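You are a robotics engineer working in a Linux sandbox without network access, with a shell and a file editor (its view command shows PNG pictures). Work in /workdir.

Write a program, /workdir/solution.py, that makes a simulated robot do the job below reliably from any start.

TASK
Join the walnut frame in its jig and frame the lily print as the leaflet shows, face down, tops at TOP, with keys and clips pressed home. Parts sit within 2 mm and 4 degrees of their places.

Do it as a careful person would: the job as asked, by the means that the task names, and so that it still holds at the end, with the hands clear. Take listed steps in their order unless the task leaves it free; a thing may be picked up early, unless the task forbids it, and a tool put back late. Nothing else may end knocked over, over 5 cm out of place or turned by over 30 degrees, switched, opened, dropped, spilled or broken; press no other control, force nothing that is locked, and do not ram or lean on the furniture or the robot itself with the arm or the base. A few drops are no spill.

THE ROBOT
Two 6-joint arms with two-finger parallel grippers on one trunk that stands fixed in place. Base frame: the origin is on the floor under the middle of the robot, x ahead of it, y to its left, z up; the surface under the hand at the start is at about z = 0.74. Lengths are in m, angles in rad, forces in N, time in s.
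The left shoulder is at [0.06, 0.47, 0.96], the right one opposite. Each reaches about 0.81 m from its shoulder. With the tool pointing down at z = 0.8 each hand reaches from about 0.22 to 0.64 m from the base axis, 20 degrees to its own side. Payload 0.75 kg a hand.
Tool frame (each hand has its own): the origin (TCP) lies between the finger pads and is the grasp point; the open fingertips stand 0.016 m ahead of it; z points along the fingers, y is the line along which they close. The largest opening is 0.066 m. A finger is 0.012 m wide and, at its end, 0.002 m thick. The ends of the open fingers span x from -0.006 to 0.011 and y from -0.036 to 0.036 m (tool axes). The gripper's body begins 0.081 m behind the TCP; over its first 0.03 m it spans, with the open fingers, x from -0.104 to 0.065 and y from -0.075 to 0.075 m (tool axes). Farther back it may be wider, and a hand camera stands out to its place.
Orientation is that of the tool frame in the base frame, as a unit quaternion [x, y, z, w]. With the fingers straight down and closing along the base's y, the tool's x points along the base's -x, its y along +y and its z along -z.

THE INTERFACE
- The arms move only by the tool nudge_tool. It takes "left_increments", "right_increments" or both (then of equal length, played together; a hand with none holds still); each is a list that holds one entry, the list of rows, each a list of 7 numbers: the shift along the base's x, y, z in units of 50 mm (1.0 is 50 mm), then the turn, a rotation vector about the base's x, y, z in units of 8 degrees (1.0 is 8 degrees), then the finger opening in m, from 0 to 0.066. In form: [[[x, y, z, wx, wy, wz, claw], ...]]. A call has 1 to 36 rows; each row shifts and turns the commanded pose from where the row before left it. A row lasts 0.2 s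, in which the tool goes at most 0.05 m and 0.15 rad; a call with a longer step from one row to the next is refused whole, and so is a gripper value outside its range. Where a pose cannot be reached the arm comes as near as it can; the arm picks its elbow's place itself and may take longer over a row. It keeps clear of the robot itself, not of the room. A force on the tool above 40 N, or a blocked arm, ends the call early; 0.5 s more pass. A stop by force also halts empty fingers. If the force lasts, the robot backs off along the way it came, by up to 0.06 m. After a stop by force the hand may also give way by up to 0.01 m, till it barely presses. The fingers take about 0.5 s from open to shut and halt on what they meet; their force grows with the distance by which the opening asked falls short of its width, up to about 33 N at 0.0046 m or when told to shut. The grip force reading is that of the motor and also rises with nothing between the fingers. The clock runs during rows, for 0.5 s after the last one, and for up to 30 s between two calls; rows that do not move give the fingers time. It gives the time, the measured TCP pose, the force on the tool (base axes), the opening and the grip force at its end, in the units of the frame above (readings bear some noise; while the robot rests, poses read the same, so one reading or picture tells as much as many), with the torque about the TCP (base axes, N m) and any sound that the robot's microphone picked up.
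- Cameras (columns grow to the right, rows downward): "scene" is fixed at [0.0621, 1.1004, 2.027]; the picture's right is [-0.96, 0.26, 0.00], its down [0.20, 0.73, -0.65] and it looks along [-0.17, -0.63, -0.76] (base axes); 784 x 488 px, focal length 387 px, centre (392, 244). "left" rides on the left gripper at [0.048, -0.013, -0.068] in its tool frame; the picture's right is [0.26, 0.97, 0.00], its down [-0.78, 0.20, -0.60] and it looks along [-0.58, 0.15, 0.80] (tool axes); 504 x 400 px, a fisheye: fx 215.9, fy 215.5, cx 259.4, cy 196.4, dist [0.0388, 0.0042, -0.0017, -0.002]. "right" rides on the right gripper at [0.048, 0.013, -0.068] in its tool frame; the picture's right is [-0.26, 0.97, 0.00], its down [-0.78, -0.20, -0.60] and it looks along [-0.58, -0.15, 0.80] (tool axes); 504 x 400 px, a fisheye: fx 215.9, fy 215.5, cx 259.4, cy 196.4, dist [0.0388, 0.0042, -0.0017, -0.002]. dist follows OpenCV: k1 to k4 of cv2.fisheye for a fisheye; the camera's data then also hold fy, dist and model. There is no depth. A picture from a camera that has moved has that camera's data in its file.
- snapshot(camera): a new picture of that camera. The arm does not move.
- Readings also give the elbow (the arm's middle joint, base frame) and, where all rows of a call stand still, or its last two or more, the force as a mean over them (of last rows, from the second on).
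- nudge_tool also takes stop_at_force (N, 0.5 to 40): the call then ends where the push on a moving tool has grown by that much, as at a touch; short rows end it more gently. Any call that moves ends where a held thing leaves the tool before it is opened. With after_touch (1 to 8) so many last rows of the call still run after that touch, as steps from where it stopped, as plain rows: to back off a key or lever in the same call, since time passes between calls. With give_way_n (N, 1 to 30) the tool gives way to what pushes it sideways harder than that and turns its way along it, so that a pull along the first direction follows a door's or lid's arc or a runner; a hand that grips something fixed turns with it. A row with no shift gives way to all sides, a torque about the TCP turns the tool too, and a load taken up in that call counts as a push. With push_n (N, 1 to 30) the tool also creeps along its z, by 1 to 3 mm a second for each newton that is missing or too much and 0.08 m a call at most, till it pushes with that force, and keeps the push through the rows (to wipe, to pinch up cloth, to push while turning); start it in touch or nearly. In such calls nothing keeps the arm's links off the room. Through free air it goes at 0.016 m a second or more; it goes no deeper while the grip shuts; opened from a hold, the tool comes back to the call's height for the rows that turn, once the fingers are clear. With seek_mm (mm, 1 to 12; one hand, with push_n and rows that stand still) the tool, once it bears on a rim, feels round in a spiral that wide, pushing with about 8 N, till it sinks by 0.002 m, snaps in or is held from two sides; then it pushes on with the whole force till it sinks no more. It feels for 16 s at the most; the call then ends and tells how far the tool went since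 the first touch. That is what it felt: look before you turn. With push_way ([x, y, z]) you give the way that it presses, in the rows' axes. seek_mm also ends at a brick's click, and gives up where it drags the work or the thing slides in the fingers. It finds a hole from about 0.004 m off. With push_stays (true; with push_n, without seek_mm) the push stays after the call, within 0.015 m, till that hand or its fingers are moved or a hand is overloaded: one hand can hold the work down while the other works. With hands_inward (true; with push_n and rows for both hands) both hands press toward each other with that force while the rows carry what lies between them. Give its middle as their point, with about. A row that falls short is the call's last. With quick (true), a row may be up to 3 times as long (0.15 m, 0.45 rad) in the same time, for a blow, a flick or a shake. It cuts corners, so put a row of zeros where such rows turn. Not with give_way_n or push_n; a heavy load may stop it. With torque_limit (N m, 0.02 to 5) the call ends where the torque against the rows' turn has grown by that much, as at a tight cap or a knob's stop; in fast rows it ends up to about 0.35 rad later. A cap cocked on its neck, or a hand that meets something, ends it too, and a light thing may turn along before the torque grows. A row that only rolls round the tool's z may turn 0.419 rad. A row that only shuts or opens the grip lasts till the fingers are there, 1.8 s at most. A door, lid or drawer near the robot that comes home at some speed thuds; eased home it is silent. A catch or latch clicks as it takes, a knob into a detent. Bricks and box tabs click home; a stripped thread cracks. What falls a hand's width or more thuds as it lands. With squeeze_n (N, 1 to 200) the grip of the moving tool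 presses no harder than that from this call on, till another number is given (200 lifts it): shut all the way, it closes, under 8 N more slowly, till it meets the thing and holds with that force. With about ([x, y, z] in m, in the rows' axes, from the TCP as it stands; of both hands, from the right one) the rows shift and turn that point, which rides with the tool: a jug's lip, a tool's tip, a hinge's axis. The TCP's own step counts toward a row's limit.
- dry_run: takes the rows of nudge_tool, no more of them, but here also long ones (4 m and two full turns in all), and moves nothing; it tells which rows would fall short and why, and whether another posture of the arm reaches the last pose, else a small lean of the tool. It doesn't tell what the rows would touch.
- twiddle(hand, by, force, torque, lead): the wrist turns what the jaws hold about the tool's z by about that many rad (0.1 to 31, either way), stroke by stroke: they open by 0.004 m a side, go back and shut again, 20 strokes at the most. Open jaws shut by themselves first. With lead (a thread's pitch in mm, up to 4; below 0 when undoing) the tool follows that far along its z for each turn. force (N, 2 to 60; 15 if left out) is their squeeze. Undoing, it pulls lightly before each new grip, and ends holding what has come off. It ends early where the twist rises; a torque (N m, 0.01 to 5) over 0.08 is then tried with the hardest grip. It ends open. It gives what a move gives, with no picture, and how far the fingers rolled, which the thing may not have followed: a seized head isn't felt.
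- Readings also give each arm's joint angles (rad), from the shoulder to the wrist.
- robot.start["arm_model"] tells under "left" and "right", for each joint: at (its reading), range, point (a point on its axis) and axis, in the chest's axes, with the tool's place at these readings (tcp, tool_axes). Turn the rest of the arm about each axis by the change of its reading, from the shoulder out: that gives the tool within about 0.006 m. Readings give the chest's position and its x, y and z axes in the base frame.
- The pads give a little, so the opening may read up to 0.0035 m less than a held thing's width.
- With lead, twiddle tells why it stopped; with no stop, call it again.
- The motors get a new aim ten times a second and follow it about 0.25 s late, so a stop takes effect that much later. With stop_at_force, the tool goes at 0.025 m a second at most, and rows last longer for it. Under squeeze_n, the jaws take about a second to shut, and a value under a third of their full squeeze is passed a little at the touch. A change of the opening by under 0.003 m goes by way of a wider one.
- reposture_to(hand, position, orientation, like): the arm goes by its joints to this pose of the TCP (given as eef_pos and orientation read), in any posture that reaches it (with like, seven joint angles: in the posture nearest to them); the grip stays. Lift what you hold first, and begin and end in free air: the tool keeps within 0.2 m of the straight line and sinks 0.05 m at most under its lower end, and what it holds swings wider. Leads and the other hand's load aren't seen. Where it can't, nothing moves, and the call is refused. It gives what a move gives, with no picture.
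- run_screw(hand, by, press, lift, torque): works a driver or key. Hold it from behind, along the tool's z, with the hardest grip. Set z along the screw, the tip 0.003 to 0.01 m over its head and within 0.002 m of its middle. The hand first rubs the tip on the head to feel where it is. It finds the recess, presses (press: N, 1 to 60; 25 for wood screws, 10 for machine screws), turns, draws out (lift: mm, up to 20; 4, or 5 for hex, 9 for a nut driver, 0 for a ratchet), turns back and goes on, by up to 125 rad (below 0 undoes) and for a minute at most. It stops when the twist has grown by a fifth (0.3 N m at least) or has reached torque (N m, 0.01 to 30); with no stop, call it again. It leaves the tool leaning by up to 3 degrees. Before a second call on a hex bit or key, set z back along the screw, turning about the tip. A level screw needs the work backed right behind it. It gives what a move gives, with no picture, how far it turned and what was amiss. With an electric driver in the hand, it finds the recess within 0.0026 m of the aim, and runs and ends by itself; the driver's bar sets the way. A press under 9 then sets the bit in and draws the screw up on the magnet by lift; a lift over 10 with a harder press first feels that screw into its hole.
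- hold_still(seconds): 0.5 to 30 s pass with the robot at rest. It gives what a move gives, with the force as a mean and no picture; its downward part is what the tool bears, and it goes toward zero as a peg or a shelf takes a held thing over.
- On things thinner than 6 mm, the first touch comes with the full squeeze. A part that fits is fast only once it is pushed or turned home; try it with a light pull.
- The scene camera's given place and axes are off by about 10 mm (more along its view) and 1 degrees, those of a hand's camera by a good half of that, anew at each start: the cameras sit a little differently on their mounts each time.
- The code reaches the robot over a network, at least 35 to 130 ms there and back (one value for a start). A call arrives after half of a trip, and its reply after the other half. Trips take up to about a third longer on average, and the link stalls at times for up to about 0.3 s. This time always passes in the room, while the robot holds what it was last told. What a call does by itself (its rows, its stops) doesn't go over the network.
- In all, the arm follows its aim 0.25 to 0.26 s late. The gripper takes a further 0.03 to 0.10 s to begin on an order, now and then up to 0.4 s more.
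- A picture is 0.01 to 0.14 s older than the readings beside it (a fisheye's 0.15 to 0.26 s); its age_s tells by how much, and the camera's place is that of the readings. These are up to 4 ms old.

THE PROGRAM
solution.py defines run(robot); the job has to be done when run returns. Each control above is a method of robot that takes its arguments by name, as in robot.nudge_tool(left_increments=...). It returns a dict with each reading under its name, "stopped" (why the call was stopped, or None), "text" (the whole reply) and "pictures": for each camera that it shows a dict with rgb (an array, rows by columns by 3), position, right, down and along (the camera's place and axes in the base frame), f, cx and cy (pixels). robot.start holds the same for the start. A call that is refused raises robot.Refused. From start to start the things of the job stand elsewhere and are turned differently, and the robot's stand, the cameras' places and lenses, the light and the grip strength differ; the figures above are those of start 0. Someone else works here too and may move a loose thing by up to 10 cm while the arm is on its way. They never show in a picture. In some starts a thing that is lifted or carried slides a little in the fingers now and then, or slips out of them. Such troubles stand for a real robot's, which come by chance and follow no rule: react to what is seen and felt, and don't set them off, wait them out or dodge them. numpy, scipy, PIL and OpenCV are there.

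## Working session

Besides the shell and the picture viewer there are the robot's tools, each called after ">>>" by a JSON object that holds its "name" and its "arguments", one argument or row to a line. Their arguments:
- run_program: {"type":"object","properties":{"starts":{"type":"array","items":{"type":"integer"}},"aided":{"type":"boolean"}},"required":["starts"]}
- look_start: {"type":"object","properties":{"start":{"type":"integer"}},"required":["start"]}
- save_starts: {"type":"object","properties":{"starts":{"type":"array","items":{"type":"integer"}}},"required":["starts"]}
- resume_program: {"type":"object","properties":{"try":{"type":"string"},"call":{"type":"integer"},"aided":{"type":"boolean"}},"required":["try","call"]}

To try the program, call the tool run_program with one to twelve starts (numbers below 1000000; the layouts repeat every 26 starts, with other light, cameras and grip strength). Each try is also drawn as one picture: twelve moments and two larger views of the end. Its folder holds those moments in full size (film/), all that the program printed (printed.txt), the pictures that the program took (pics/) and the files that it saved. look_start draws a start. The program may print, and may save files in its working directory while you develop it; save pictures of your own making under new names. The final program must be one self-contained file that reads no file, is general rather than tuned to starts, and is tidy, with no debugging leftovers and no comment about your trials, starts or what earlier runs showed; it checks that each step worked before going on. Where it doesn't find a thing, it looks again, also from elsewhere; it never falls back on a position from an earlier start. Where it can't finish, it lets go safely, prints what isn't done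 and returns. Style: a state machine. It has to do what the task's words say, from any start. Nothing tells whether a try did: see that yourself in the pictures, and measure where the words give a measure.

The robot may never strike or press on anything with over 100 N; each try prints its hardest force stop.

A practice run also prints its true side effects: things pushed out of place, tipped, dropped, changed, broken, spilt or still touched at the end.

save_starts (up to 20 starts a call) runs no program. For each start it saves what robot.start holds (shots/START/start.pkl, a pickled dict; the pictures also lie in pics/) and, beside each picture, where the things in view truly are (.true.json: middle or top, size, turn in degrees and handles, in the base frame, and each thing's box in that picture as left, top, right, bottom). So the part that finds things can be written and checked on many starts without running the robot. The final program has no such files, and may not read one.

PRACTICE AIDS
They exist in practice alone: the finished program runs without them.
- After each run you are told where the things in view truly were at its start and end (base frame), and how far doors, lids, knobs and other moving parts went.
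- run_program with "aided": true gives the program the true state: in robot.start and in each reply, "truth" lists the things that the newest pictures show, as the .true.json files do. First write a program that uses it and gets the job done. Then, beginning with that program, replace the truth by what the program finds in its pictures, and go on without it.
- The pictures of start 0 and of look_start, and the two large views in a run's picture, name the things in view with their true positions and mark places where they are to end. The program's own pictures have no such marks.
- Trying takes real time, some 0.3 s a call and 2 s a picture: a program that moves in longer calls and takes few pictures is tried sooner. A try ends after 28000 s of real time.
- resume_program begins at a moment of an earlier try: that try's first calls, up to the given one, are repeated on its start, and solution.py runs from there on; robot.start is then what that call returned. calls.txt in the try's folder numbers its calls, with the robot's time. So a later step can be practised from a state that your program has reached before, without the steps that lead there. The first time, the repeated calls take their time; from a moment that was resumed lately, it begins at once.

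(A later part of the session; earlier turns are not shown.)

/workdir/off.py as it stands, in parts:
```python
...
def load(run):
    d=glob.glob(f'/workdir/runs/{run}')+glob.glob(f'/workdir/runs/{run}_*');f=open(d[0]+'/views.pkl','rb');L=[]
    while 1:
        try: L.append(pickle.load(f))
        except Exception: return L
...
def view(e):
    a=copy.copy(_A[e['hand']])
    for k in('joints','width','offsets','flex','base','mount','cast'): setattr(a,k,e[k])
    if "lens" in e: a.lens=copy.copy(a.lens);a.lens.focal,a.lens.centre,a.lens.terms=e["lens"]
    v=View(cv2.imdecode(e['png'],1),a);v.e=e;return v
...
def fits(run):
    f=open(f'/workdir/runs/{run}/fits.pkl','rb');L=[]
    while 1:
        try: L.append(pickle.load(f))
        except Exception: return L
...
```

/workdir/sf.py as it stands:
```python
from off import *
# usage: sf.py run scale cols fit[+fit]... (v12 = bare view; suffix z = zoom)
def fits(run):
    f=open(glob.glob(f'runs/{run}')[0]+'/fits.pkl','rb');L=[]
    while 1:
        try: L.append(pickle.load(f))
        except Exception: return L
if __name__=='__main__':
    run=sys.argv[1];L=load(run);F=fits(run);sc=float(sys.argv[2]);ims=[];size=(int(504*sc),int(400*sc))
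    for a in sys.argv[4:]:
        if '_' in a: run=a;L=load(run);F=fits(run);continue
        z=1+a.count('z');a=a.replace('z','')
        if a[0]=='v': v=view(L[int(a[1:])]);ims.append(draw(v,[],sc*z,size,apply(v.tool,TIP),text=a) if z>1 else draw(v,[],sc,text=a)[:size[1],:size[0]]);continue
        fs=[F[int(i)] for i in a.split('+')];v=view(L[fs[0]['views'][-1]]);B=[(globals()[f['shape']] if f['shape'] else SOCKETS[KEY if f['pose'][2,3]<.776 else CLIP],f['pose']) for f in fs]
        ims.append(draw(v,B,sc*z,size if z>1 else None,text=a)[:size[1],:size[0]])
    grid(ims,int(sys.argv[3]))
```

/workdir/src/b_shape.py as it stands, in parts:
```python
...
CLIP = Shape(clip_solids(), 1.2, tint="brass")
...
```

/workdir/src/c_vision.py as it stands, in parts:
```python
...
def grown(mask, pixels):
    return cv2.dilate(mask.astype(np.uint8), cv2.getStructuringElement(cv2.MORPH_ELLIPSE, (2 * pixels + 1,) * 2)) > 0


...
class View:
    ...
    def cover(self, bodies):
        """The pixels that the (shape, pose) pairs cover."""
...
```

```bash
cd /workdir; cat src/c_vision.py | sed -n 1,345p; sed -n 120,217p src/b_shape.py
```

```text
# ------------------------------------------------------------------ vision

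class Lens:
    """A hand camera's fisheye."""

    def __init__(self, picture):
        self.focal = np.array([picture["f"], picture["fy"]])
        self.centre = np.array([picture["cx"], picture["cy"]])
        self.terms = np.r_[np.array(picture["dist"])[::-1], 1.0]
        rows, columns = picture["rgb"].shape[:2]
        self.grid = np.stack(np.meshgrid(np.arange(columns), np.arange(rows)), axis=-1)
        self.field = (np.linalg.norm(self.grid - self.centre, axis=-1) < 0.48 * columns).astype(np.float32)
        self.field[:3] = self.field[-3:] = self.field[:, :3] = self.field[:, -3:] = 0

    def project(self, points):
        radius = np.hypot(points[..., 0], points[..., 1]) + 1e-12
        theta = np.arctan2(radius, points[..., 2])
        bent = theta * np.polyval(self.terms, np.minimum(theta, 1.45) ** 2)
        return points[..., :2] * (bent / radius)[..., None] * self.focal + self.centre

    def rays(self, pixels):
        plane = (np.asarray(pixels, float) - self.centre) / self.focal
        theta = bent = np.linalg.norm(plane, axis=-1, keepdims=True) + 1e-12
        for _ in range(5):
            theta = bent / np.polyval(self.terms, theta ** 2)
        return np.concatenate([plane * np.sin(theta) / bent, np.cos(theta)], axis=-1)


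def sample(image, pixels, smooth=cv2.INTER_LINEAR):
    """The image's values at fractional pixels; zero outside it."""
    shape = pixels.shape[:-1] + image.shape[2:]
    if not pixels.size:
        return np.zeros(shape, np.float32)
    grid = pixels.reshape(len(pixels), -1, 2).astype(np.float32)
    return cv2.remap(image, grid, None, smooth).reshape(shape)


def blur(image, sigma):
    return cv2.GaussianBlur(image.astype(np.float32), (0, 0), sigma)


def grown(mask, pixels):
    return cv2.dilate(mask.astype(np.uint8), cv2.getStructuringElement(cv2.MORPH_ELLIPSE, (2 * pixels + 1,) * 2)) > 0


def find_edges(image, pixels, normals, reach, favour=None):
    """Offset along each normal to the best edge within reach, and its strength (0 for none)."""
    steps = np.arange(-reach - 1, reach + 1.01, 0.5)
    line = pixels[:, None] + steps[:, None] * normals[:, None]
    beside = (normals[:, ::-1] * (1, -1))[:, None]
    profile = sum(sample(image, line + side * beside, cv2.INTER_CUBIC) for side in (-1, 0, 1)) / 3
    change = profile[:, 2:] - profile[:, :-2]
    strength = np.linalg.norm(change, axis=2) / 3 ** 0.5
    inner = strength[:, 1:-1]
    merit = inner * (inner > strength[:, :-2]) * (inner >= strength[:, 2:]) * np.exp(-(steps[2:-2] / reach) ** 2)
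    if favour is not None:
        merit = merit * favour(line[:, 2:-2], change[:, 1:-1])
    rows, best = np.arange(len(pixels)), merit.argmax(axis=1)
    before, peak, after = (strength[rows, best + k] for k in range(3))
    offset = steps[best + 2] + np.clip(0.25 * (before - after) / np.minimum(before - 2 * peak + after, -1e-6), -1, 1)
    return offset, np.where((merit[rows, best] > 0) & (peak > 2), peak, 0)


class View:
    """One picture of a hand camera, with the arm's posture at that moment."""

    def __init__(self, rgb, arm):
        self.rgb, self.arm, self.lens = rgb, arm, arm.lens
        self.joints, self.width = arm.joints, arm.width
        self.image = blur(255 * (rgb / np.float32(255)) ** 0.75, 0.7)
        self.logs = np.log(blur(rgb, 0.7) + 4)
        self.locate()

    def locate(self):
        """Takes the camera's pose, and what the fingers cover, from the arm's calibration."""
        self.tool, self.tints = self.arm.tool_at(self.joints), {}
        self.camera = self.tool @ self.arm.mount
        self.fingers = [(FINGERS[side], self.tool @ pose(Y * side * self.width / 2)) for side in (1, -1)]
        self.clear = self.lens.field * ~grown(self.cover(self.fingers), 2)

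    def pixels(self, points):
        return self.lens.project(apply(inv(self.camera), points))

    def rays(self, pixels):
        return self.lens.rays(pixels) @ self.camera[:3, :3].T

    def on_level(self, pixels, height):
        rays = self.rays(pixels)
        return self.camera[:3, 3] + rays * (height - self.camera[2, 3]) / np.minimum(rays[..., 2:], -1e-3)

    def sees(self, points, hiders=()):
        seen = sample(self.lens.field, self.pixels(points)) > 0.99
        for other, at in [*self.fingers, *hiders]:
            seen[seen] = ~other.hides(apply(inv(at), self.camera[:3, 3]), apply(inv(at), points[seen]), 0.8 * MM)
        return seen

    def cover(self, bodies):
        """The pixels that the (shape, pose) pairs cover."""
        mask = np.zeros(self.rgb.shape[:2], np.uint8)
        for shape, T in bodies:
            for wire in shape.wires:
                outline = cv2.convexHull(np.round(self.pixels(apply(T, wire)) * 16).astype(np.int32))
                cv2.fillConvexPoly(mask, outline, 1, shift=4)
        return mask > 0

    def colour(self, shape, T):
        shown = self.cover([(shape, T)]) & (self.clear > 0)
        return np.median(self.logs[shown], axis=0) if shown.any() else self.arm.cast

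    def set_cast(self, cast):
        self.arm.cast, self.tints = np.float32(cast), {}

    def tint(self, name):
        """How much each pixel looks like the named material, from 0 to 1."""
        if name not in self.tints:
            logs = self.logs - self.arm.cast
            self.tints[name] = TINTS[name](logs[..., 0] - logs[..., 1], logs[..., 1] - logs[..., 2], logs[..., 0])
        return self.tints[name]

    def overlap(self, shape, T):
        """How well a small part's silhouette agrees with the patch of its tint, from 0 to 1."""
        cover = self.cover([(shape, T)])
        drawn, seen = cover * self.clear, self.tint(shape.tint) * grown(cover, 12) * self.clear
        return float(np.minimum(drawn, seen).sum() / (np.maximum(drawn, seen).sum() + 10))

    def compare(self, earlier):
        """Gives the tint "new" to what was not in an earlier picture from the same place."""
        change = blur(self.logs - earlier.logs, 0.7)
        change -= np.median(change[self.clear > 0], axis=0)
        light = change.mean(axis=2)
        new = ramp(np.linalg.norm(change - light[..., None], axis=2) + 0.3 * np.maximum(light, -0.3 * light), 0.06, 0.16)
        self.tints["new"] = cv2.morphologyEx(new, cv2.MORPH_OPEN, np.ones((5, 5), np.uint8))

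    def edge_points(self, shape, T, hiders=()):
        """The shape's edge points in view: indices, pixels, outward normals and outline flags."""
        index, outline = shape.edges_seen(apply(inv(T), self.camera[:3, 3]))
        points = apply(T, shape.points[index])
        seen = self.sees(points, hiders)
        index, outline, points = index[seen], outline[seen], points[seen]
        pixels = self.pixels(points)
        normals = unit(self.pixels(points + 1e-4 * shape.tangents[index] @ T[:3, :3].T) - pixels)[:, ::-1] * (1, -1)
        outward = self.pixels(points + 1e-4 * shape.faces[index].sum(axis=1) @ T[:3, :3].T) - pixels
        return index, pixels, normals * np.where((outward * normals).sum(axis=1) < 0, -1, 1)[:, None], outline

    def slopes(self, points, normals):
        """Pixels gained along each normal per metre of the point's shift along x, y and z."""
        pixels = self.pixels(points)
        return np.stack([((self.pixels(points + 1e-5 * axis) - pixels) * normals).sum(axis=1) / 1e-5
                         for axis in (X, Y, Z)], axis=1)


def ramp(values, none, full):
    return np.clip((values - none) / (full - none), 0, 1).astype(np.float32)


# From log(R / G), log(G / B) and log(R), each taken relative to the jig's pale wood.
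TINTS = {
    "wood": lambda red, yellow, light: ramp(red, -0.17, -0.08),
    "bench": lambda red, yellow, light: ramp(red, -0.08, -0.17) * ramp(light, -1.3, -0.9),
    "walnut": lambda red, yellow, light: (ramp(red - 0.7 * yellow - 0.05 * light, 0.07, 0.15) * ramp(red, -0.12, -0.02)
                                          * ramp(red - yellow, 0.55, 0.4) * ramp(light, -2.2, -1.7)),
    "dark": lambda red, yellow, light: ramp(light, -0.5, -2.5),
    "red": lambda red, yellow, light: ramp(red - 0.8 * yellow, 0.3, 0.48) * ramp(light, -2.2, -1.7),
    "brass": lambda red, yellow, light: (ramp(yellow - 1.3 * red, 0.1, 0.3) * ramp(yellow, 0, 0.15)
                                         * ramp(red, -0.25, -0.15) * ramp(light, -2.0, -1.4)),
}


class Fit:
    """A shape's pose, refined on the edges in some views.

    spread holds how far the pose may stray from the guess along and about the axes of a frame;
    slack is how far the cameras may be off from one another."""

    def __init__(self, shape, guess, views, spread, reaches, hiders=(), tint=None, axes=None, slack=0.7 * MM):
        self.pose = guess
        axes = np.kron(np.eye(2), np.eye(3) if axes is None else axes[:3, :3])
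        prior = np.eye(6 + 3 * len(views)) / (slack if len(views) > 1 else 1e-7) ** 2
        prior[:6, :6] = axes @ np.diag(1 / np.square(spread)) @ axes.T
        drifts = np.zeros((len(views), 3))
        for reach in reaches:
            parts = [self.measure(shape, view, drift, reach, hiders, tint) for view, drift in zip(views, drifts)]
            offsets, weights = (np.concatenate([part[k] for part in parts]) for k in (1, 2))
            J = np.hstack([np.vstack([part[0] for part in parts]), block_diag(*[part[0][:, :3] for part in parts])])
            strayed = np.r_[difference(self.pose, guess), drifts.ravel()]
            step = np.zeros(len(prior))
            for scale in (0.7, 0.4, 0.3):
                weighted = J.T * 2 * weights / (1 + ((offsets - J @ step) / (scale * reach)) ** 2)
                step = np.linalg.solve(weighted @ J + prior, weighted @ offsets - prior @ strayed)
            self.pose, drifts = nudged(self.pose, step[:6]), drifts + step[6:].reshape(-1, 3)
        self.covariance = np.linalg.inv(weighted @ J + prior)[:6, :6]
        self.count = len(offsets)
        self.support = float(np.sum(np.minimum(2 * weights, 1) * np.exp(-((offsets - J @ step) / 0.7) ** 2)))
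        self.score = self.support / (self.count + 5)

    def measure(self, shape, view, drift, reach, hiders, tint):
        T = shifted(self.pose, drift)
        index, pixels, normals, outline = view.edge_points(shape, T, hiders)

        def tinted(line, _):
            inside, outside = (sample(view.tint(tint), line + side * normals[:, None]) for side in (-1.5, 1.5))
            return 0.05 + 0.25 * inside + np.maximum(inside - outside, 0) * outline[:, None]

        offsets, strength = find_edges(view.image, pixels, normals, reach, tinted if tint else None)
        points = apply(T, shape.points[index])
        slopes = view.slopes(points, normals)
        weights = np.minimum(strength / 8, 1)
        return np.hstack([slopes, np.cross(points - T[:3, 3], slopes)]), offsets, weights


def spread(across, up, tilt, spin):
    """Standard deviations for a fit: across and along z in mm, about the other axes and about z in degrees."""
    return np.r_[across * MM, across * MM, up * MM, np.radians([tilt, tilt, spin])]


class Chart:
    """A grid on a level plane, onto which views are laid."""

    def __init__(self, middle, half, cell):
        self.cell = cell
        steps = np.arange(-round(half / cell), round(half / cell) + 1) * cell
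        self.points = np.stack(np.meshgrid(steps, steps, [0.0], indexing="ij"), axis=-1)[:, :, 0] + middle

    def lay(self, views, tint):
        """From -1 where the views agree that a cell lacks the tint, to 1 where they agree that it has it."""
        total, weight = 0, 0.2
        for view in views:
            pixels = view.pixels(self.points)
            seen = sample(view.clear, pixels)
            total, weight = total + (2 * sample(view.tint(tint), pixels) - 1) * seen, weight + seen
        return total / weight

    def under(self, bodies, margin=0):
        """The cells that lie within the bodies' bounds."""
        covered = np.zeros(self.points.shape[:2], bool)
        for shape, T in bodies:
            local = apply(inv(T), self.points)[..., :2]
            covered |= ((local > shape.low[:2] - margin) & (local < shape.high[:2] + margin)).all(axis=-1)
        return covered

    def search(self, values, pattern, half, headings, count, apart):
        """The best places for a pattern, a function of its own x and y, as (merit, pose)."""
        steps = np.arange(-round(half / self.cell), round(half / self.cell) + 1) * self.cell
        x, y = np.meshgrid(steps, steps, indexing="ij")
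        merits = np.array([cv2.filter2D(values.astype(np.float32), -1,
                                        pattern(x * np.cos(a) + y * np.sin(a), y * np.cos(a) - x * np.sin(a)),
                                        borderType=cv2.BORDER_CONSTANT) for a in np.radians(headings)])
        best, found = merits.max(axis=0), []
        for _ in range(count):
            cell = np.unravel_index(best.argmax(), best.shape)
            T = flat(*self.points[cell], headings[merits[:, cell[0], cell[1]].argmax()])
            found.append((float(best[cell]), T))
            best[(np.abs(apply(inv(T), self.points)[..., :2]) < apart).all(axis=-1)] = -np.inf
        return found


def rim_pattern(length, width, inner, outer):
    """Favours a band inside a rectangle's edge over a band around it."""
    def pattern(x, y):
        out = np.maximum(np.abs(x) - length / 2, np.abs(y) - width / 2)
        inside, around = (out <= 0) & (out > -inner), (out > 0) & (out < outer)
        return inside / inside.sum() - around / around.sum()
    return pattern


def align_slab(view, shape, guess):
    """Draws a wooden slab's outline onto the border between wood and bench."""
    corners = shape.corners[0]
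    half, top = corners.max(axis=0)[:2], corners[:, 2].max()
    side = np.linspace(-1, 1, 25)
    ring = np.vstack([np.c_[side, side * 0 + s][:, ::order] for s in (-1, 1) for order in (1, -1)])
    wood = (2 * view.tint("wood") - 1) * view.clear
    scale, eye = np.r_[[0.01] * 3, [0.05] * 3], view.camera[:3, 3]

    def placed(x):
        return shifted(turned_about(guess, eye, rot(x[3:] * scale[3:])), x[:3] * scale[:3])

    x = np.zeros(6)
    for sigma, band in ((6, 0.011), (3, 0.006), (1.5, 0.003)):
        soft = blur(wood, sigma)
        rings = np.array([np.c_[ring * (half + out), np.full(len(ring), z)]
                          for out, z in ((-band, top), (band, top), (band, 0))])

        def misses(x):
            inside, above, below = sample(soft, view.pixels(apply(placed(x), rings)))
            return np.r_[np.sqrt(2.2 - inside + np.minimum(above, below)), 0.8 * x]

        for _ in range(8):
            here = misses(x)
            J = np.stack([(misses(x + step) - misses(x - step)) / (0.08 * sigma) for step in 0.04 * sigma * np.eye(6)], 1)
            step = -np.linalg.solve(J.T @ J, J.T @ here)
            x = min((x + share * step for share in (0, 0.15, 0.4, 1)), key=lambda x: norm(misses(x)))
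    return placed(x)


FINGER_EDGES = np.array([[(-1.25, -0.18, 16.45), (-27.32, 7.05, -55)],
                         [(-1.25, -0.18, 16.45), (8.45, -0.18, 16.45)],
                         [(8.45, 1.82, 16.45), (18.54, 24.61, -35)]]) * MM


def fit_mount(views, stated):
    """The camera's true pose on the gripper, from the fingers' outlines, with its information matrix."""
    lens = views[0].lens
    counts = (22, 7, 22)
    along = np.vstack([np.linspace(a, b, n + 2)[1:-1] for (a, b), n in zip(FINGER_EDGES, counts)])
    tangents = np.repeat(unit(FINGER_EDGES[:, 1] - FINGER_EDGES[:, 0]), counts, axis=0)
    core = np.c_[np.full(len(along), TIP[0]), np.zeros(len(along)), np.minimum(along[:, 2], 0)]

    def both(mount, points, width):
        points = points + Y * width / 2
        return lens.project(apply(inv(mount), np.vstack([points, points * (1, -1, 1)])))

    def outline(mount, width):
        pixels = both(mount, along, width)
        normals = unit(both(mount, along + 1e-4 * tangents, width) - pixels)[:, ::-1] * (1, -1)
        return pixels, normals * np.sign(((pixels - both(mount, core, width)) * normals).sum(axis=1))[:, None]

    light = blur(np.mean([np.log(view.rgb.max(axis=2) + 10.0) for view in views
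                          if abs(view.width - views[0].width) < MM], axis=0), 1.5)

    def contrast(mount):
        pixels, normals = outline(mount, views[0].width)
        return np.clip(sample(light, pixels + 3 * normals) - sample(light, pixels - 3 * normals), -0.5, 0.5).sum()

    steps = np.arange(-14, 14.1, 2) * MM
    mount = max((shifted(stated, by) for by in list(product(steps, repeat=3))[::2]), key=contrast)
    prior = np.diag(1 / spread(5, 5, 0.4, 0.4) ** 2)
    for reach in (7, 5, 4, 3, 2, 1.5, 1.5):
        information, pull = prior.copy(), -prior @ difference(mount, stated)
        for view in views:
            pixels, normals = outline(mount, view.width)
            offsets, strength = find_edges(view.image, pixels, normals, reach, lambda _, change: change.sum(axis=2) > 0)
            J = np.stack([((both(nudged(mount, step), along, view.width) - pixels) * normals).sum(axis=1) / 1e-6
                          for step in 1e-6 * np.eye(6)], axis=1)
            usable = (strength > 5) & (sample(lens.field, pixels) > 0.99)
            weighted = J.T * usable * 4 / len(views) / (1 + (offsets / (0.3 * reach)) ** 2)
            information, pull = information + weighted @ J, pull + weighted @ offsets
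        mount = nudged(mount, np.linalg.solve(information, pull))
    return mount, information

def frame_solids():
    """The four rails as they lie in the jig."""
    return fourfold([prism([(outer, outer), (outer, -outer), (inner, inner), (inner, -inner)], 16, top)
                     for outer, inner, top in ((107.5, 80.5, 40), (80.5, 73.5, 31))])


def rail_solids():
    """A rail along x, back up, lip toward +y, with a half dovetail in each mitre."""
    along, inward = np.array([-1, 1]) / 2 ** 0.5, np.array([-1, -1]) / 2 ** 0.5
    waist = [np.array([91.5, -1]) + s * 3.2 * along for s in (-1, 1)]
    tail = [np.array([91.5, -1]) + s * 6.4 * along + 9.2 * inward for s in (-1, 1)]
    outer, wall, lip = (107.5, -17), (80.5, 10), (73.5, 17)
    mirror = np.array([-1, 1])
    solids = [prism([outer, wall, wall * mirror, outer * mirror], 0, 8),
              prism([wall, lip, lip * mirror, wall * mirror], 0, 15),
              block(-tail[1][0], tail[1][0], -17, 10, 8, 24)]
    for side in (1, mirror):
        for outline in ([(tail[1][0], -17), (tail[0][0], -17), tail[0], tail[1]],
                        [(tail[0][0], -17), outer, waist[0], tail[0]],
                        [tail[1], waist[1], wall, (tail[1][0], 10)]):
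            solids.append(prism(np.array(outline) * side, 8, 24))
    return solids


def key_solids():
    """A bow tie along x, about its middle, with a lead-in at its foot."""
    return [prism([(0, 3), (0, -3), (s * 8.85, 5.9), (s * 8.85, -5.9)], -5, 7.9)
            + [(0, 2.1, -7.9), (0, -2.1, -7.9), (s * 8.05, 4.9, -7.9), (s * 8.05, -4.9, -7.9)] for s in (1, -1)]


def clip_solids():
    """Plate with its tongue toward +x, grip block and pin, about the pin's root."""
    quarter, ring = np.linspace(0, 90, 4), np.arange(0, 360, 45)
    half = arc(-3.5, 2.3, 3.4, quarter + 90) + arc(20, 1.2, 3.8, quarter)
    return [prism(half + [(x, -y) for x, y in half], 0, 2.1), block(-5.7, 7.4, -3.7, 3.7, 2.1, 11.1),
            prism(arc(0, 0, 2.5, ring), -4.6, 0) + [(x, y, -7) for x, y in arc(0, 0, 1.3, ring)]]


SLOTS = (2, 65, 129.5)


def board_solids():
    """The sheet board with its clip holder and the ribs of its three slots."""
    ribs = [block(slot + side - 4, slot + side + 4, -60, 60, 11, 33, 0.5) for slot in SLOTS for side in (-6, 6)]
    return [block(-155, 155, -110, 110, 0, 11, 0.5), block(-88.3, -45.4, -95, 95, 11, 19.5, 0.5)] + ribs


def sheet(thickness):
    """A sheet lying face down, its top toward -x."""
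    return Shape([block(-79.5, 79.5, -79.5, 79.5, -thickness / 2, thickness / 2)], 3, tint="new")


def finger_solids(side):
    """One finger of the shut gripper, in the tool frame."""
    blade = block(-1.3, 8.5, -0.2, 1.8, 16.3, 16.45) + [(-29, 7, -60), (-29, 20, -60), (23.5, 7, -60),
                                                       (20.5, 29, -45), (23.5, 29, -60)]
    root = [(-29, 7, -55), (23, 6, -38), (23, 27, -38), (33, 6, -48), (33, 32, -48), (33, 6, -66), (33, 33, -66),
            (-29, 6, -90), (-29, 33, -90)]
    return [np.array(solid) * (1, side, 1) for solid in (blade, root)]


JIG = Shape(jig_solids(), 6, floor=1)
HOLE = np.array(arc(0, 0, 2.65, range(0, 360, 15)))
BOW_TIE = np.array([(0, -3.1), (9.2, -6.2), (9.2, 6.2), (0, 3.1), (-9.2, 6.2), (-9.2, -6.2)])
RAIL = Shape(rail_solids(), 2, floor=1, tint="walnut").with_rims([HOLE - (0, 3.5)], 24)
FRAME = Shape(frame_solids(), 4, floor=17, tint="walnut").with_rims(
    fourfold([HOLE + (94, 0), BOW_TIE @ turn(Z, 45)[:2, :2] + 91.5]), 40)
KEY = Shape(key_solids(), 1.2, tint="red")
KEY_STUBS = [Shape([prism(BOW_TIE[BOW_TIE[:, 0] * side >= 0], 8, 8 + proud) for side in (1, -1)], 4, tint="red")
             for proud in (0.5, 3, 6, 9, 12)]
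CLIP = Shape(clip_solids(), 1.2, tint="brass")
SOCKETS = {KEY: Shape([[(x, y, 8) for x, y in BOW_TIE if x * side >= 0] + [(0, 0, 7)] for side in (1, -1)],
                      1, floor=7.999, tint="dark"),
           CLIP: Shape([[(x, y, 0) for x, y in HOLE] + [(0, 0, -1)]], 0.6, floor=-0.001, tint="dark")}
BOARD = Shape(board_solids(), 6, floor=1)
TRAY = Shape([block(-130, 130, -120, 120, 0, 11, 0.5)], 6, floor=1)
SHEETS = PANE, PRINT, BACK = sheet(2), sheet(3), sheet(3.5)
FINGERS = {side: Shape(finger_solids(side), 4) for side in (1, -1)}
PALM = Shape([block(-22, 22, -77, 77, -120, -80), block(-106, -22, -27, 27, -145, -96),
              block(22, 67, -32, 32, -105, -68), block(-35, 35, -35, 35, -235, -120)], 10)
TIP = np.array([3.6, 0, 16.45]) * MM
WIDE_OPEN = 0.066
TABLE = 0.74


class Body:
    """A thing on the bench, or in a hand if its pose is given in the tool frame."""

    def __init__(self, shape, at):
        self.shape, self.pose = shape, at

    def __iter__(self):
        return iter((self.shape, self.pose))

    @property
    def middle(self):
        return apply(self.pose, self.shape.middle)
```

```bash
cd /workdir; awk '$1>=1280 && $1<=1465' runs/031_start2/log.txt | cut -c1-170; echo ----; awk '$1>=1215 && $1<=1330' runs/031_start6/log.txt | cut -c1-260; echo ---; awk '$1>=1060 && $1<=1180' runs/031_start18/log.txt | cut -c1-260
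```

```text
1282 c731 v136   f140 small CLIP 0.64 454 [-8.5 5.8 -2.9|95.2 -36.9 -32.1]
1282 c731 v136     (498.2 393.6 745.7 y-43.1 t100.2) [(0.64, 0.77, 0), (0.64, 0.76, 0), (0.45, 0.71, 23), (0.44, 0.71, 4)]
1282 c731 v136 PLAN CLIP (498.2 393.6 745.7 y-43.1 t100.2) left cost 8.17 w 2/6 lean 14>14 seat (453.7 -20.5 786.0 y-91.7 t100.0) 0.8s
1289 c734 v137   f141 pick CLIP 0.65 52 [-0.5 0.7 0.0|0.1 -0.0 0.2]
1302 c743 v137   settle 7 [2.3 2.1 1.5]
1303 c744 v137   grip 1.1
1310 c748 v138 SETBACK a part is not in the fingers as it should be ['track_load', '_tl2', 'hover']
1310 c748 v138   f142 track_load CLIP 0.11 0 [0.0 0.0 0.0|0.0 0.0 0.0]
1314 c752 v139 SETBACK a part is not in the fingers as it should be ['track_load', '_tl2', 'hover']
1314 c752 v139   f143 track_load CLIP 0.13 0 [0.0 0.0 0.0|0.0 0.0 0.0]
1318 c756 v140 SETBACK a part is not in the fingers as it should be ['track_load', '_tl2', 'hover']
1318 c756 v140   f144 track_load CLIP 0.11 0 [0.0 0.0 0.0|0.0 0.0 0.0]
1321 c760 v141 SETBACK a part is not in the fingers as it should be ['track_load', '_tl2', 'hover']
1321 c760 v141   f145 track_load CLIP 0.12 0 [0.0 0.0 0.0|0.0 0.0 0.0]
1346 c774 v144 SETBACK a part is not where it was ['study', 'fetch', 'pick']
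1357 c782 v147 FOUND CLIP [[451, -29, 786], [510, 210, 754]]
1372 c789 v150   f146 small CLIP 0.52 447 [3.6 8.6 0.8|70.3 -82.0 -64.7]
1372 c789 v150     (454.4 -20.7 786.6 y-95.3 t99.6) [(0.52, 0.45, 0), (0.47, 0.45, 4), (0.33, 0.46, 50), (0.3, 0.48, 158)]
1372 c789 v150 PLAN CLIP (454.4 -20.7 786.6 y-95.3 t99.6) right cost 5.18 w 13/17 lean 46>56 seat (458.8 -61.8 787.1 y-166.7 t17.0) 5.2s
1383 c792 v151   f147 pick CLIP 0.46 145 [0.9 -0.5 -0.9|1.5 0.5 -1.7]
1388 c795 v151   grip 12.8
1396 c799 v152 SETBACK a part is not in the fingers as it should be ['track_load', '_tl2', 'hover']
1396 c799 v152   f148 track_load CLIP 0.26 0 [0.0 0.0 0.0|0.0 0.0 0.0]
1410 c805 v153 SETBACK a part is not in the fingers as it should be ['track_load', '_tl2', 'hover']
1410 c805 v153   f149 track_load CLIP 0.29 0 [0.0 0.0 0.0|0.0 0.0 0.0]
1415 c810 v154   f150 track_load CLIP 0.9 0 [-0.8 -0.3 -0.3|2.1 -9.0 2.8]
1436 c820 v157   f151 small CLIP 0.66 445 [16.3 -4.2 -2.3|57.4 97.0 82.1]
1436 c820 v157     (466.6 -67.2 785.3 y117.5 t98.6) [(0.66, 0.72, 0), (0.47, 0.73, 9), (0.36, 0.71, 149), (0.37, 0.67, 49)]
1436 c820 v157 PLAN CLIP (466.6 -67.2 785.3 y117.5 t98.6) right cost 4.61 w 31/37 lean 2>1 seat (440.7 -98.8 786.0 y13.3 t100.0) 2.6s
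1446 c823 v158   f152 pick CLIP 0.69 154 [-1.7 -1.7 -0.2|-0.2 0.2 -0.1]
1451 c826 v158   grip 29.4
1458 c830 v159   f153 track_load CLIP 0.83 0 [0.3 -1.1 0.4|-0.6 -0.2 0.0]
1464 c833 v159 SKIP CLIP
----
1228 c689 v131   f130 track_jig FRAME 0.69 785 [0.1 0.0 -0.0|0.0 0.0 -0.1]
1228 c689 v131   f131 small CLIP 0.62 430 [1.2 7.5 -2.8|-2.3 -1.3 -93.0]
1228 c689 v131     (458.6 82.7 779.2 y-93.0 t2.4) [(0.62, 0.88, 0), (0.6, 0.87, 2), (0.41, 0.81, 47), (0.38, 0.82, 51)]
1230 c690 v131 CHECKPOINT 12 690
1242 c696 v134   f132 small CLIP 0.63 440 [10.5 -0.8 -6.0|-0.2 -1.8 -167.7]
1242 c696 v134     (489.1 259.6 756.2 y-167.8 t1.2) [(0.63, 0.84, 0), (0.45, 0.79, 17), (0.4, 0.81, 164), (0.47, 0.72, 146)]
1242 c696 v134 PLAN CLIP (489.1 259.6 756.2 y-167.8 t1.2) left cost 0.92 w 7/17 lean 6>6 seat 11 0.4s
1247 c699 v135   f133 pick CLIP 0.66 149 [-1.9 0.5 0.1|0.1 -0.0 -0.1]
1253 c703 v135   grip 6.6
1263 c707 v136   f134 track_load CLIP 0.84 0 [-1.0 -0.5 0.3|-0.0 -2.7 -0.2]
1263 c707 v136   f135 track_jig FRAME 0.63 254 [-1.6 1.8 -0.0|0.0 -0.0 0.0]
1263 c707 v136   f136 track_socket None 0.78 24 [0.1 0.0 0.0|-0.0 0.0 -0.0]
1272 c713 v136   feel True 3 [-0.7 -0.1 2.6|0.1 -0.0 -0.1]
1273 c714 v136 TEXT None heard: snap
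1278 c719 v136 TEXT stopped in row 1 (left hand): the force on the tool passed its limit at 40 N (the readings are from after the stop); the commanded pose is now the measured one stops so far: 1, the hardest at 40 N; stopped in row 1 (left hand): the force on
1278 c719 v136 SETBACK the left arm was stopped on its way ['play', '_pl', 'set_opening']
1280 c720 v136 TEXT None stops so far: 1, the hardest at 40 N
1282 c721 v136 TEXT None stops so far: 1, the hardest at 40 N
1282 c722 v136 TEXT None stops so far: 1, the hardest at 40 N
1284 c723 v136 TEXT None stops so far: 1, the hardest at 40 N
1284 c724 v137 SETBACK a part is not in the fingers as it should be ['track_load', '_tl2', 'hover']
1284 c724 v137   f137 track_load CLIP 0.03 0 [0.0 0.0 0.0|0.0 0.0 0.0]
1285 c725 v137 TEXT None stops so far: 1, the hardest at 40 N
1286 c726 v137 TEXT None stops so far: 1, the hardest at 40 N
1287 c727 v137 TEXT None stops so far: 1, the hardest at 40 N
1292 c728 v137 TEXT None stops so far: 1, the hardest at 40 N
1292 c729 v138 SETBACK a part is not in the fingers as it should be ['track_load', '_tl2', 'hover']
1292 c729 v138   f138 track_load CLIP 0.0 0 [0.0 0.0 0.0|0.0 0.0 0.0]
1293 c730 v138 TEXT None stops so far: 1, the hardest at 40 N
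1294 c731 v138 TEXT None stops so far: 1, the hardest at 40 N
1296 c732 v138 TEXT None stops so far: 1, the hardest at 40 N
1296 c733 v139 SETBACK a part is not in the fingers as it should be ['track_load', '_tl2', 'hover']
1296 c733 v139   f139 track_load CLIP 0.0 0 [0.0 0.0 0.0|0.0 0.0 0.0]
1297 c734 v139 TEXT None stops so far: 1, the hardest at 40 N
1298 c735 v139 TEXT None stops so far: 1, the hardest at 40 N
1300 c736 v139 TEXT None stops so far: 1, the hardest at 40 N
1301 c737 v139 TEXT None stops so far: 1, the hardest at 40 N
1302 c738 v139 TEXT None stops so far: 1, the hardest at 40 N
1303 c739 v139 TEXT None stops so far: 1, the hardest at 40 N
1304 c740 v139 TEXT None stops so far: 1, the hardest at 40 N
1305 c741 v139 TEXT None stops so far: 1, the hardest at 40 N
1306 c742 v139 TEXT None stops so far: 1, the hardest at 40 N
1308 c743 v139 TEXT None stops so far: 1, the hardest at 40 N
1312 c744 v139 TEXT None stops so far: 1, the hardest at 40 N
1317 c746 v140 TEXT None stops so far: 1, the hardest at 40 N
1321 c748 v141 TEXT None stops so far: 1, the hardest at 40 N
1321 c749 v142   f140 small CLIP 0.66 464 [0.1 6.8 -2.5|-95.3 28.0 -20.9]
1321 c749 v142     (476.7 347.9 756.2 y-30.9 t98.5) [(0.66, 0.86, 0), (0.66, 0.87, 0), (0.66, 0.87, 0), (0.35, 0.71, 120)]
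1321 c749 v142 NOPLAN CLIP (476.7 347.9 756.2 y-30.9 t98.5)
1321 c749 v142 CHECKPOINT n1 749
1321 c749 v142 SETBACK there is no way to take hold of a part ['fetch', 'pick', 'run']
1323 c750 v142 TEXT None stops so far: 1, the hardest at 40 N
1324 c751 v142 TEXT None stops so far: 1, the hardest at 40 N
1328 c752 v142 TEXT None stops so far: 1, the hardest at 40 N
---
1060 c597 v122 CHECKPOINT 12 597
1074 c603 v125   f130 small CLIP 0.55 444 [4.2 1.4 -0.7|75.9 -74.1 -64.6]
1074 c603 v125     (425.1 117.8 743.7 y-88.8 t98.1) [(0.55, 0.57, 0), (0.5, 0.56, 2), (0.34, 0.55, 131), (0.3, 0.54, 79)]
1074 c603 v125 PLAN CLIP (425.1 117.8 743.7 y-88.8 t98.1) left cost 5.36 w 13/23 lean 48>52 seat (409.4 -69.4 787.1 y14.2 t17.0) 1.9s
1082 c606 v126   f131 pick CLIP 0.5 125 [1.5 1.5 1.1|-0.2 -0.3 1.6]
1086 c609 v126   grip 12.8
1096 c613 v127 SETBACK a part is not in the fingers as it should be ['track_load', '_tl2', 'hover']
1096 c613 v127   f132 track_load CLIP 0.16 0 [0.0 0.0 0.0|0.0 0.0 0.0]
1101 c618 v128   f133 track_load CLIP 0.83 0 [-0.1 0.4 -0.8|-14.5 0.2 0.0]
1101 c618 v128   f134 track_jig FRAME 0.47 359 [-0.5 0.6 -0.4|0.0 0.0 -0.2]
1101 c618 v128   f135 track_socket None 0.63 24 [0.3 -0.6 -0.0|0.0 -0.0 0.0]
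1113 c624 v128   feel True 4 [-0.2 -0.4 2.8|-0.2 -0.3 -0.3]
1118 c629 v128 TEXT None heard: snap
1119 c630 v128 TEXT None left hand out of reach, approached as far as the arm can: row 1 (row 1: the arm can't take that pose from this posture; short by 0.0 m and 0.052 rad)
1119 c630 v128 SETBACK the left arm was stopped on its way ['play', '_pl', 'set_opening']
1126 c636 v129 SETBACK a part is not in the fingers as it should be ['track_load', '_tl2', 'hover']
1126 c636 v129   f136 track_load CLIP 0.0 0 [0.0 0.0 0.0|0.0 0.0 0.0]
1129 c640 v130 SETBACK a part is not in the fingers as it should be ['track_load', '_tl2', 'hover']
1129 c640 v130   f137 track_load CLIP 0.0 0 [0.0 0.0 0.0|0.0 0.0 0.0]
1156 c655 v133   f138 small CLIP 0.63 430 [2.7 -6.0 -1.1|-35.9 37.6 97.0]
1156 c655 v133     (437.6 360.4 756.6 y106.5 t45.5) [(0.63, 0.62, 0), (0.29, 0.62, 136), (0.29, 0.61, 70), (0.31, 0.58, 88)]
1156 c655 v133 PLAN CLIP (437.6 360.4 756.6 y106.5 t45.5) left cost 1.99 w 7/23 lean 22>24 seat 11 0.3s
1163 c658 v134   f139 pick CLIP 0.58 154 [-0.2 -0.7 -0.3|0.3 1.1 -1.4]
1170 c663 v134   grip 7.0
1178 c667 v135   f140 track_load CLIP 0.63 0 [-0.4 0.2 0.1|0.0 0.5 -0.0]
1178 c667 v135   f141 track_jig FRAME 0.58 240 [0.3 -0.2 -0.3|-0.0 -0.0 0.4]
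1178 c667 v135   f142 track_socket None 0.44 24 [1.1 -0.3 -0.0|0.0 -0.0 -0.0]
```

```bash
cd /workdir; grep -E "^(push|feel) 7(0[7-9]|1[0-9]) " runs/031_start6/res.txt; python3 sf.py 031_start2 0.8 4 142zz 148zz 149zz 150zz 031_start18 132zz 133zz v129 v130
```

```text
feel 711 [-1.1 0.8 7.1|0.3 0.1 0.0] [0. 0.] [-2.9  4.8 -3.4]
feel 712 [-0.2 -0.6 4.1|0.1 0.1 0.0] [0. 0.] [-1.   1.3 -2.6]
feel 713 [-0.7 -0.1 2.6|0.1 -0.0 -0.1] [0. 0.] [-5.1  6.6 -3.6]
push 714 [-0.2 -0.5 6.1|-0.2 -0.1 0.0] 0.0 [-6.2  9.9  3.2]
push 715 [-0.0 -0.9 6.1|-0.1 -0.2 -0.0] 0.1 [-1.   1.9  7.5]
push 716 [0.1 -1.0 6.0|-0.2 -0.2 -0.0] 4.0 [ 3.5 -7.2 15.5]
push 717 [0.1 -1.0 6.0|-0.2 -0.2 -0.0] 7.8 [-1.9  1.9 15.3]
push 718 [0.2 -1.0 6.0|-0.2 -0.2 -0.0] 11.6 [-5.5  6.4 17.8]
```

View /workdir/v/a.png

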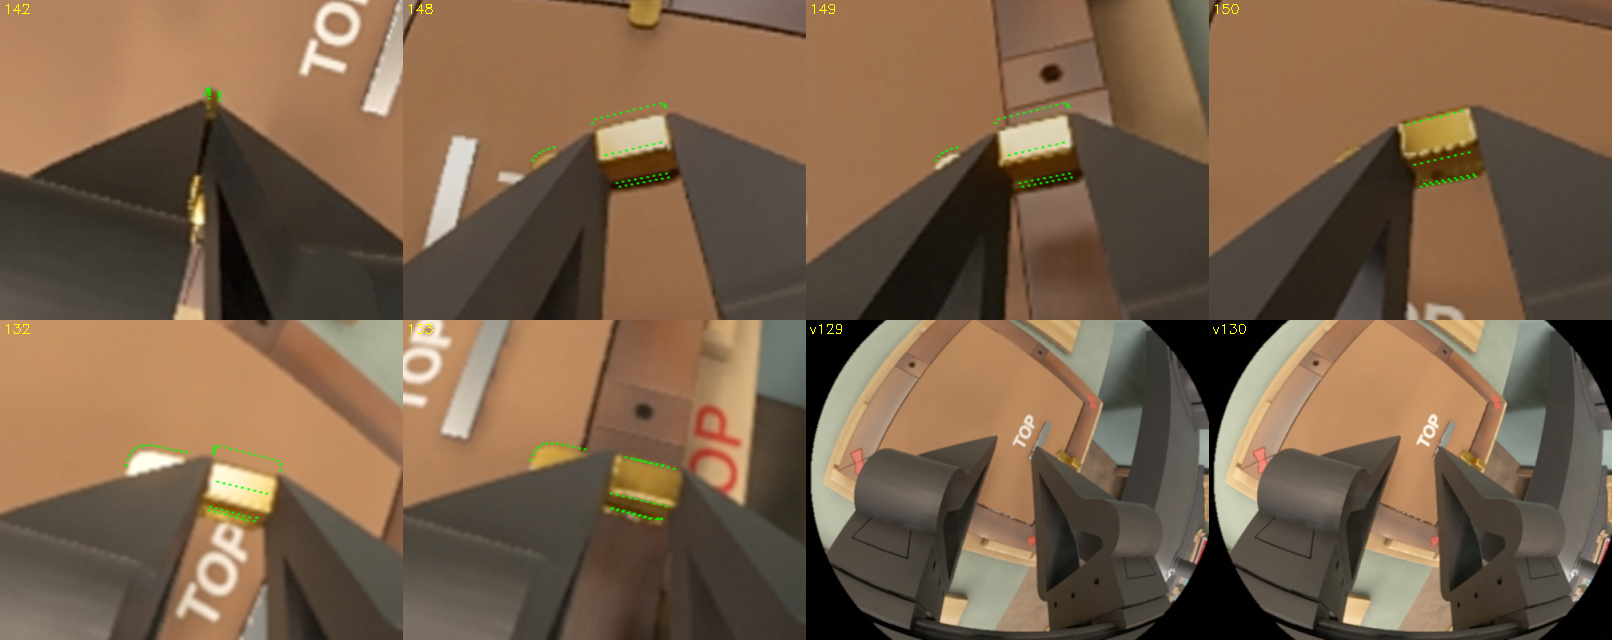

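```bash
cd /workdir; cat off.py | head -60; cat > t60.py <<'E'
from off import *
from sf import fits
for run,fs in (('031_start2',(148,149,150)),('031_start18',(132,133))):
    L=load(run);F=fits(run)
    for i in fs:
        f=F[i];v=view(L[f['views'][-1]]);c=v.cover([(CLIP,f['pose'])])&(v.clear>0)
        lg=v.logs-v.arm.cast;g=v.rgb[...,1];m=c&(g>=np.percentile(g[c],80))
        d=lambda m:(np.median(v.rgb[m],0),np.median(np.c_[lg[m][:,0]-lg[m][:,1],lg[m][:,1]-lg[m][:,2],lg[m][:,0]],0).round(2))
        w=(v.rgb[...,2]>np.percentile(v.rgb[...,2][~grown(c,10)],99.8))&~grown(c,10)
        print(run,i,d(m),'white',d(w),'wood',np.exp(v.arm.cast)-4)
E
python3 t60.py
```

```text
# offline helpers on the new code
import pickle,glob,json,time,sys,os
for f in sorted(glob.glob('/workdir/src/*.py')): exec(compile(open(f).read(),f,'exec'))
np.set_printoptions(precision=2,suppress=True,linewidth=200)
class FakeRobot:
    def __init__(s,start): s.start=start
def up(rgb,sc,g=1): return cv2.resize(np.ascontiguousarray((255*(rgb[:,:,::-1]/255.)**g).astype(np.uint8)),None,fx=sc,fy=sc,interpolation=cv2.INTER_CUBIC if sc>=1 else cv2.INTER_AREA)
def grid(ims,cols,f='v/a.png'):
    ims=list(ims)
    while len(ims)%cols: ims.append(ims[0]*0)
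    cv2.imwrite('/workdir/'+f,np.vstack([np.hstack(ims[i:i+cols]) for i in range(0,len(ims),cols)]))
def draw(v,bodies,sc=1,size=None,at=None,g=.8,text=''):
    im=up(v.rgb,sc,g)
    for i,(S,T) in enumerate(bodies):
        _,uv,_,ol=v.edge_points(S,T)
        for p in (uv+.5)*sc-.5: cv2.circle(im,tuple(np.round(p*16).astype(int)),10 if sc>1.5 else 4,[(0,255,0),(255,255,0),(255,0,255),(255,0,0)][i%4],-1,cv2.LINE_AA,4)
    if size:
        c=(v.pixels(apply(bodies[0][1],bodies[0][0].middle) if at is None else at)+.5)*sc
        c=np.clip(c,0,[im.shape[1]-1,im.shape[0]-1])
        im=cv2.getRectSubPix(im,(size,size) if np.isscalar(size) else size,(float(round(c[0]))+.5,float(round(c[1]))+.5))
    if text: cv2.putText(im,str(text),(3,13),0,.45,(0,255,255))
    return im
def load(run):
    d=glob.glob(f'/workdir/runs/{run}')+glob.glob(f'/workdir/runs/{run}_*');f=open(d[0]+'/views.pkl','rb');L=[]
    while 1:
        try: L.append(pickle.load(f))
        except Exception: return L
_R=FakeRobot(pickle.load(open('/workdir/shots/4/start.pkl','rb')));_A={h:Arm(_R,h) for h in HANDS}
import copy
def view(e):
    a=copy.copy(_A[e['hand']])
    for k in('joints','width','offsets','flex','base','mount','cast'): setattr(a,k,e[k])
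    if "lens" in e: a.lens=copy.copy(a.lens);a.lens.focal,a.lens.centre,a.lens.terms=e["lens"]
    v=View(cv2.imdecode(e['png'],1),a);v.e=e;return v
def P(T): return '(%.1f %.1f %.1f y%.1f t%.1f)'%(*(T[:3,3]*1e3),heading(T),angle(T[:3,2],Z))
def note(*a): print(*[round(float(x),2) if isinstance(x,(float,np.floating)) else x for x in a])
def tints(v):
    g=v.rgb.mean(2,keepdims=True)*.45*np.ones(3)
    for n,c in(('walnut',(0,120,255)),('red',(255,0,0)),('brass',(255,255,0))):
        t=(v.tint(n)*v.clear)[...,None];g=g*(1-t)+t*np.array(c)
    return g.astype(np.uint8)
ALLSEATS=RAIL_SEATS+KEY_SEATS+SHEET_SEATS+CLIP_SEATS
def D(A,B):
    d=difference(A,B);return '[%.1f %.1f %.1f|%.1f %.1f %.1f]'%(*d[:3]*1e3,*np.degrees(d[3:]))
def job_from(f):
    c=pickle.load(open(glob.glob('/workdir/runs/'+f)[0],'rb'));job=Job(FakeRobot(pickle.load(open(c['start'],'rb'))));B=lambda b:b and Body(globals()[b[0]],b[1])
    for a,d,l in zip(job.arms,c['arms'],c['loads']): a.__dict__.update(d);job.loads[a]=B(l)
    job.jig=Body(JIG,c['jig']);job.home=c['home'];job.edge=c['edge'];job.fixtures=[B(b) for b in c['fix']];job.boards={B(b).shape:B(b) for b in c['boards']};job.loose=[B(b) for b in c['loose']];job.fitted={ALLSEATS[i]:T for i,T in c['fitted'].items()};job.unexplored=[]
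    return job
def fits(run):
    f=open(f'/workdir/runs/{run}/fits.pkl','rb');L=[]
    while 1:
        try: L.append(pickle.load(f))
        except Exception: return L
NAMES={globals()[n]:n for n in 'FRAME JIG RAIL KEY CLIP BOARD TRAY PANE PRINT BACK TRUNK LEAFLET_ZONE WALL'.split()}
def plays(run):
    f=open('runs/%s/plays.pkl'%run,'rb');L=[]
    try:
        while 1: L.append(pickle.load(f))
    except EOFError: return L
031_start2 148 (array([210. , 194. , 157.5]), array([-0.17, -0.23,  0.16], dtype=float32)) white (array([211., 205., 195.]), array([-0.22, -0.38,  0.16], dtype=float32)) wood [178.34 138.13  88.24]
031_start2 149 (array([215., 202., 167.]), array([-0.19, -0.25,  0.18], dtype=float32)) white (array([207., 201., 196.]), array([-0.22, -0.41,  0.13], dtype=float32)) wood [178.34 138.13  88.24]
031_start2 150 (array([178., 143.,  57.]), array([-0.03,  0.45, -0.01], dtype=float32)) white (array([188., 173., 153.]), array([-0.17, -0.31,  0.05], dtype=float32)) wood [178.34 138.13  88.24]
031_start18 132 (array([255., 248., 207.]), array([-0.17, -0.22,  0.17], dtype=float32)) white (array([229., 203., 178.]), array([-0.1 , -0.26,  0.04], dtype=float32)) wood [214.42 173.4  115.47]
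031_start18 133 (array([190., 144.,  56.]), array([ 0.08,  0.45, -0.15], dtype=float32)) white (array([238., 216., 194.]), array([-0.11, -0.29,  0.08], dtype=float32)) wood [214.42 173.4  115.47]
```

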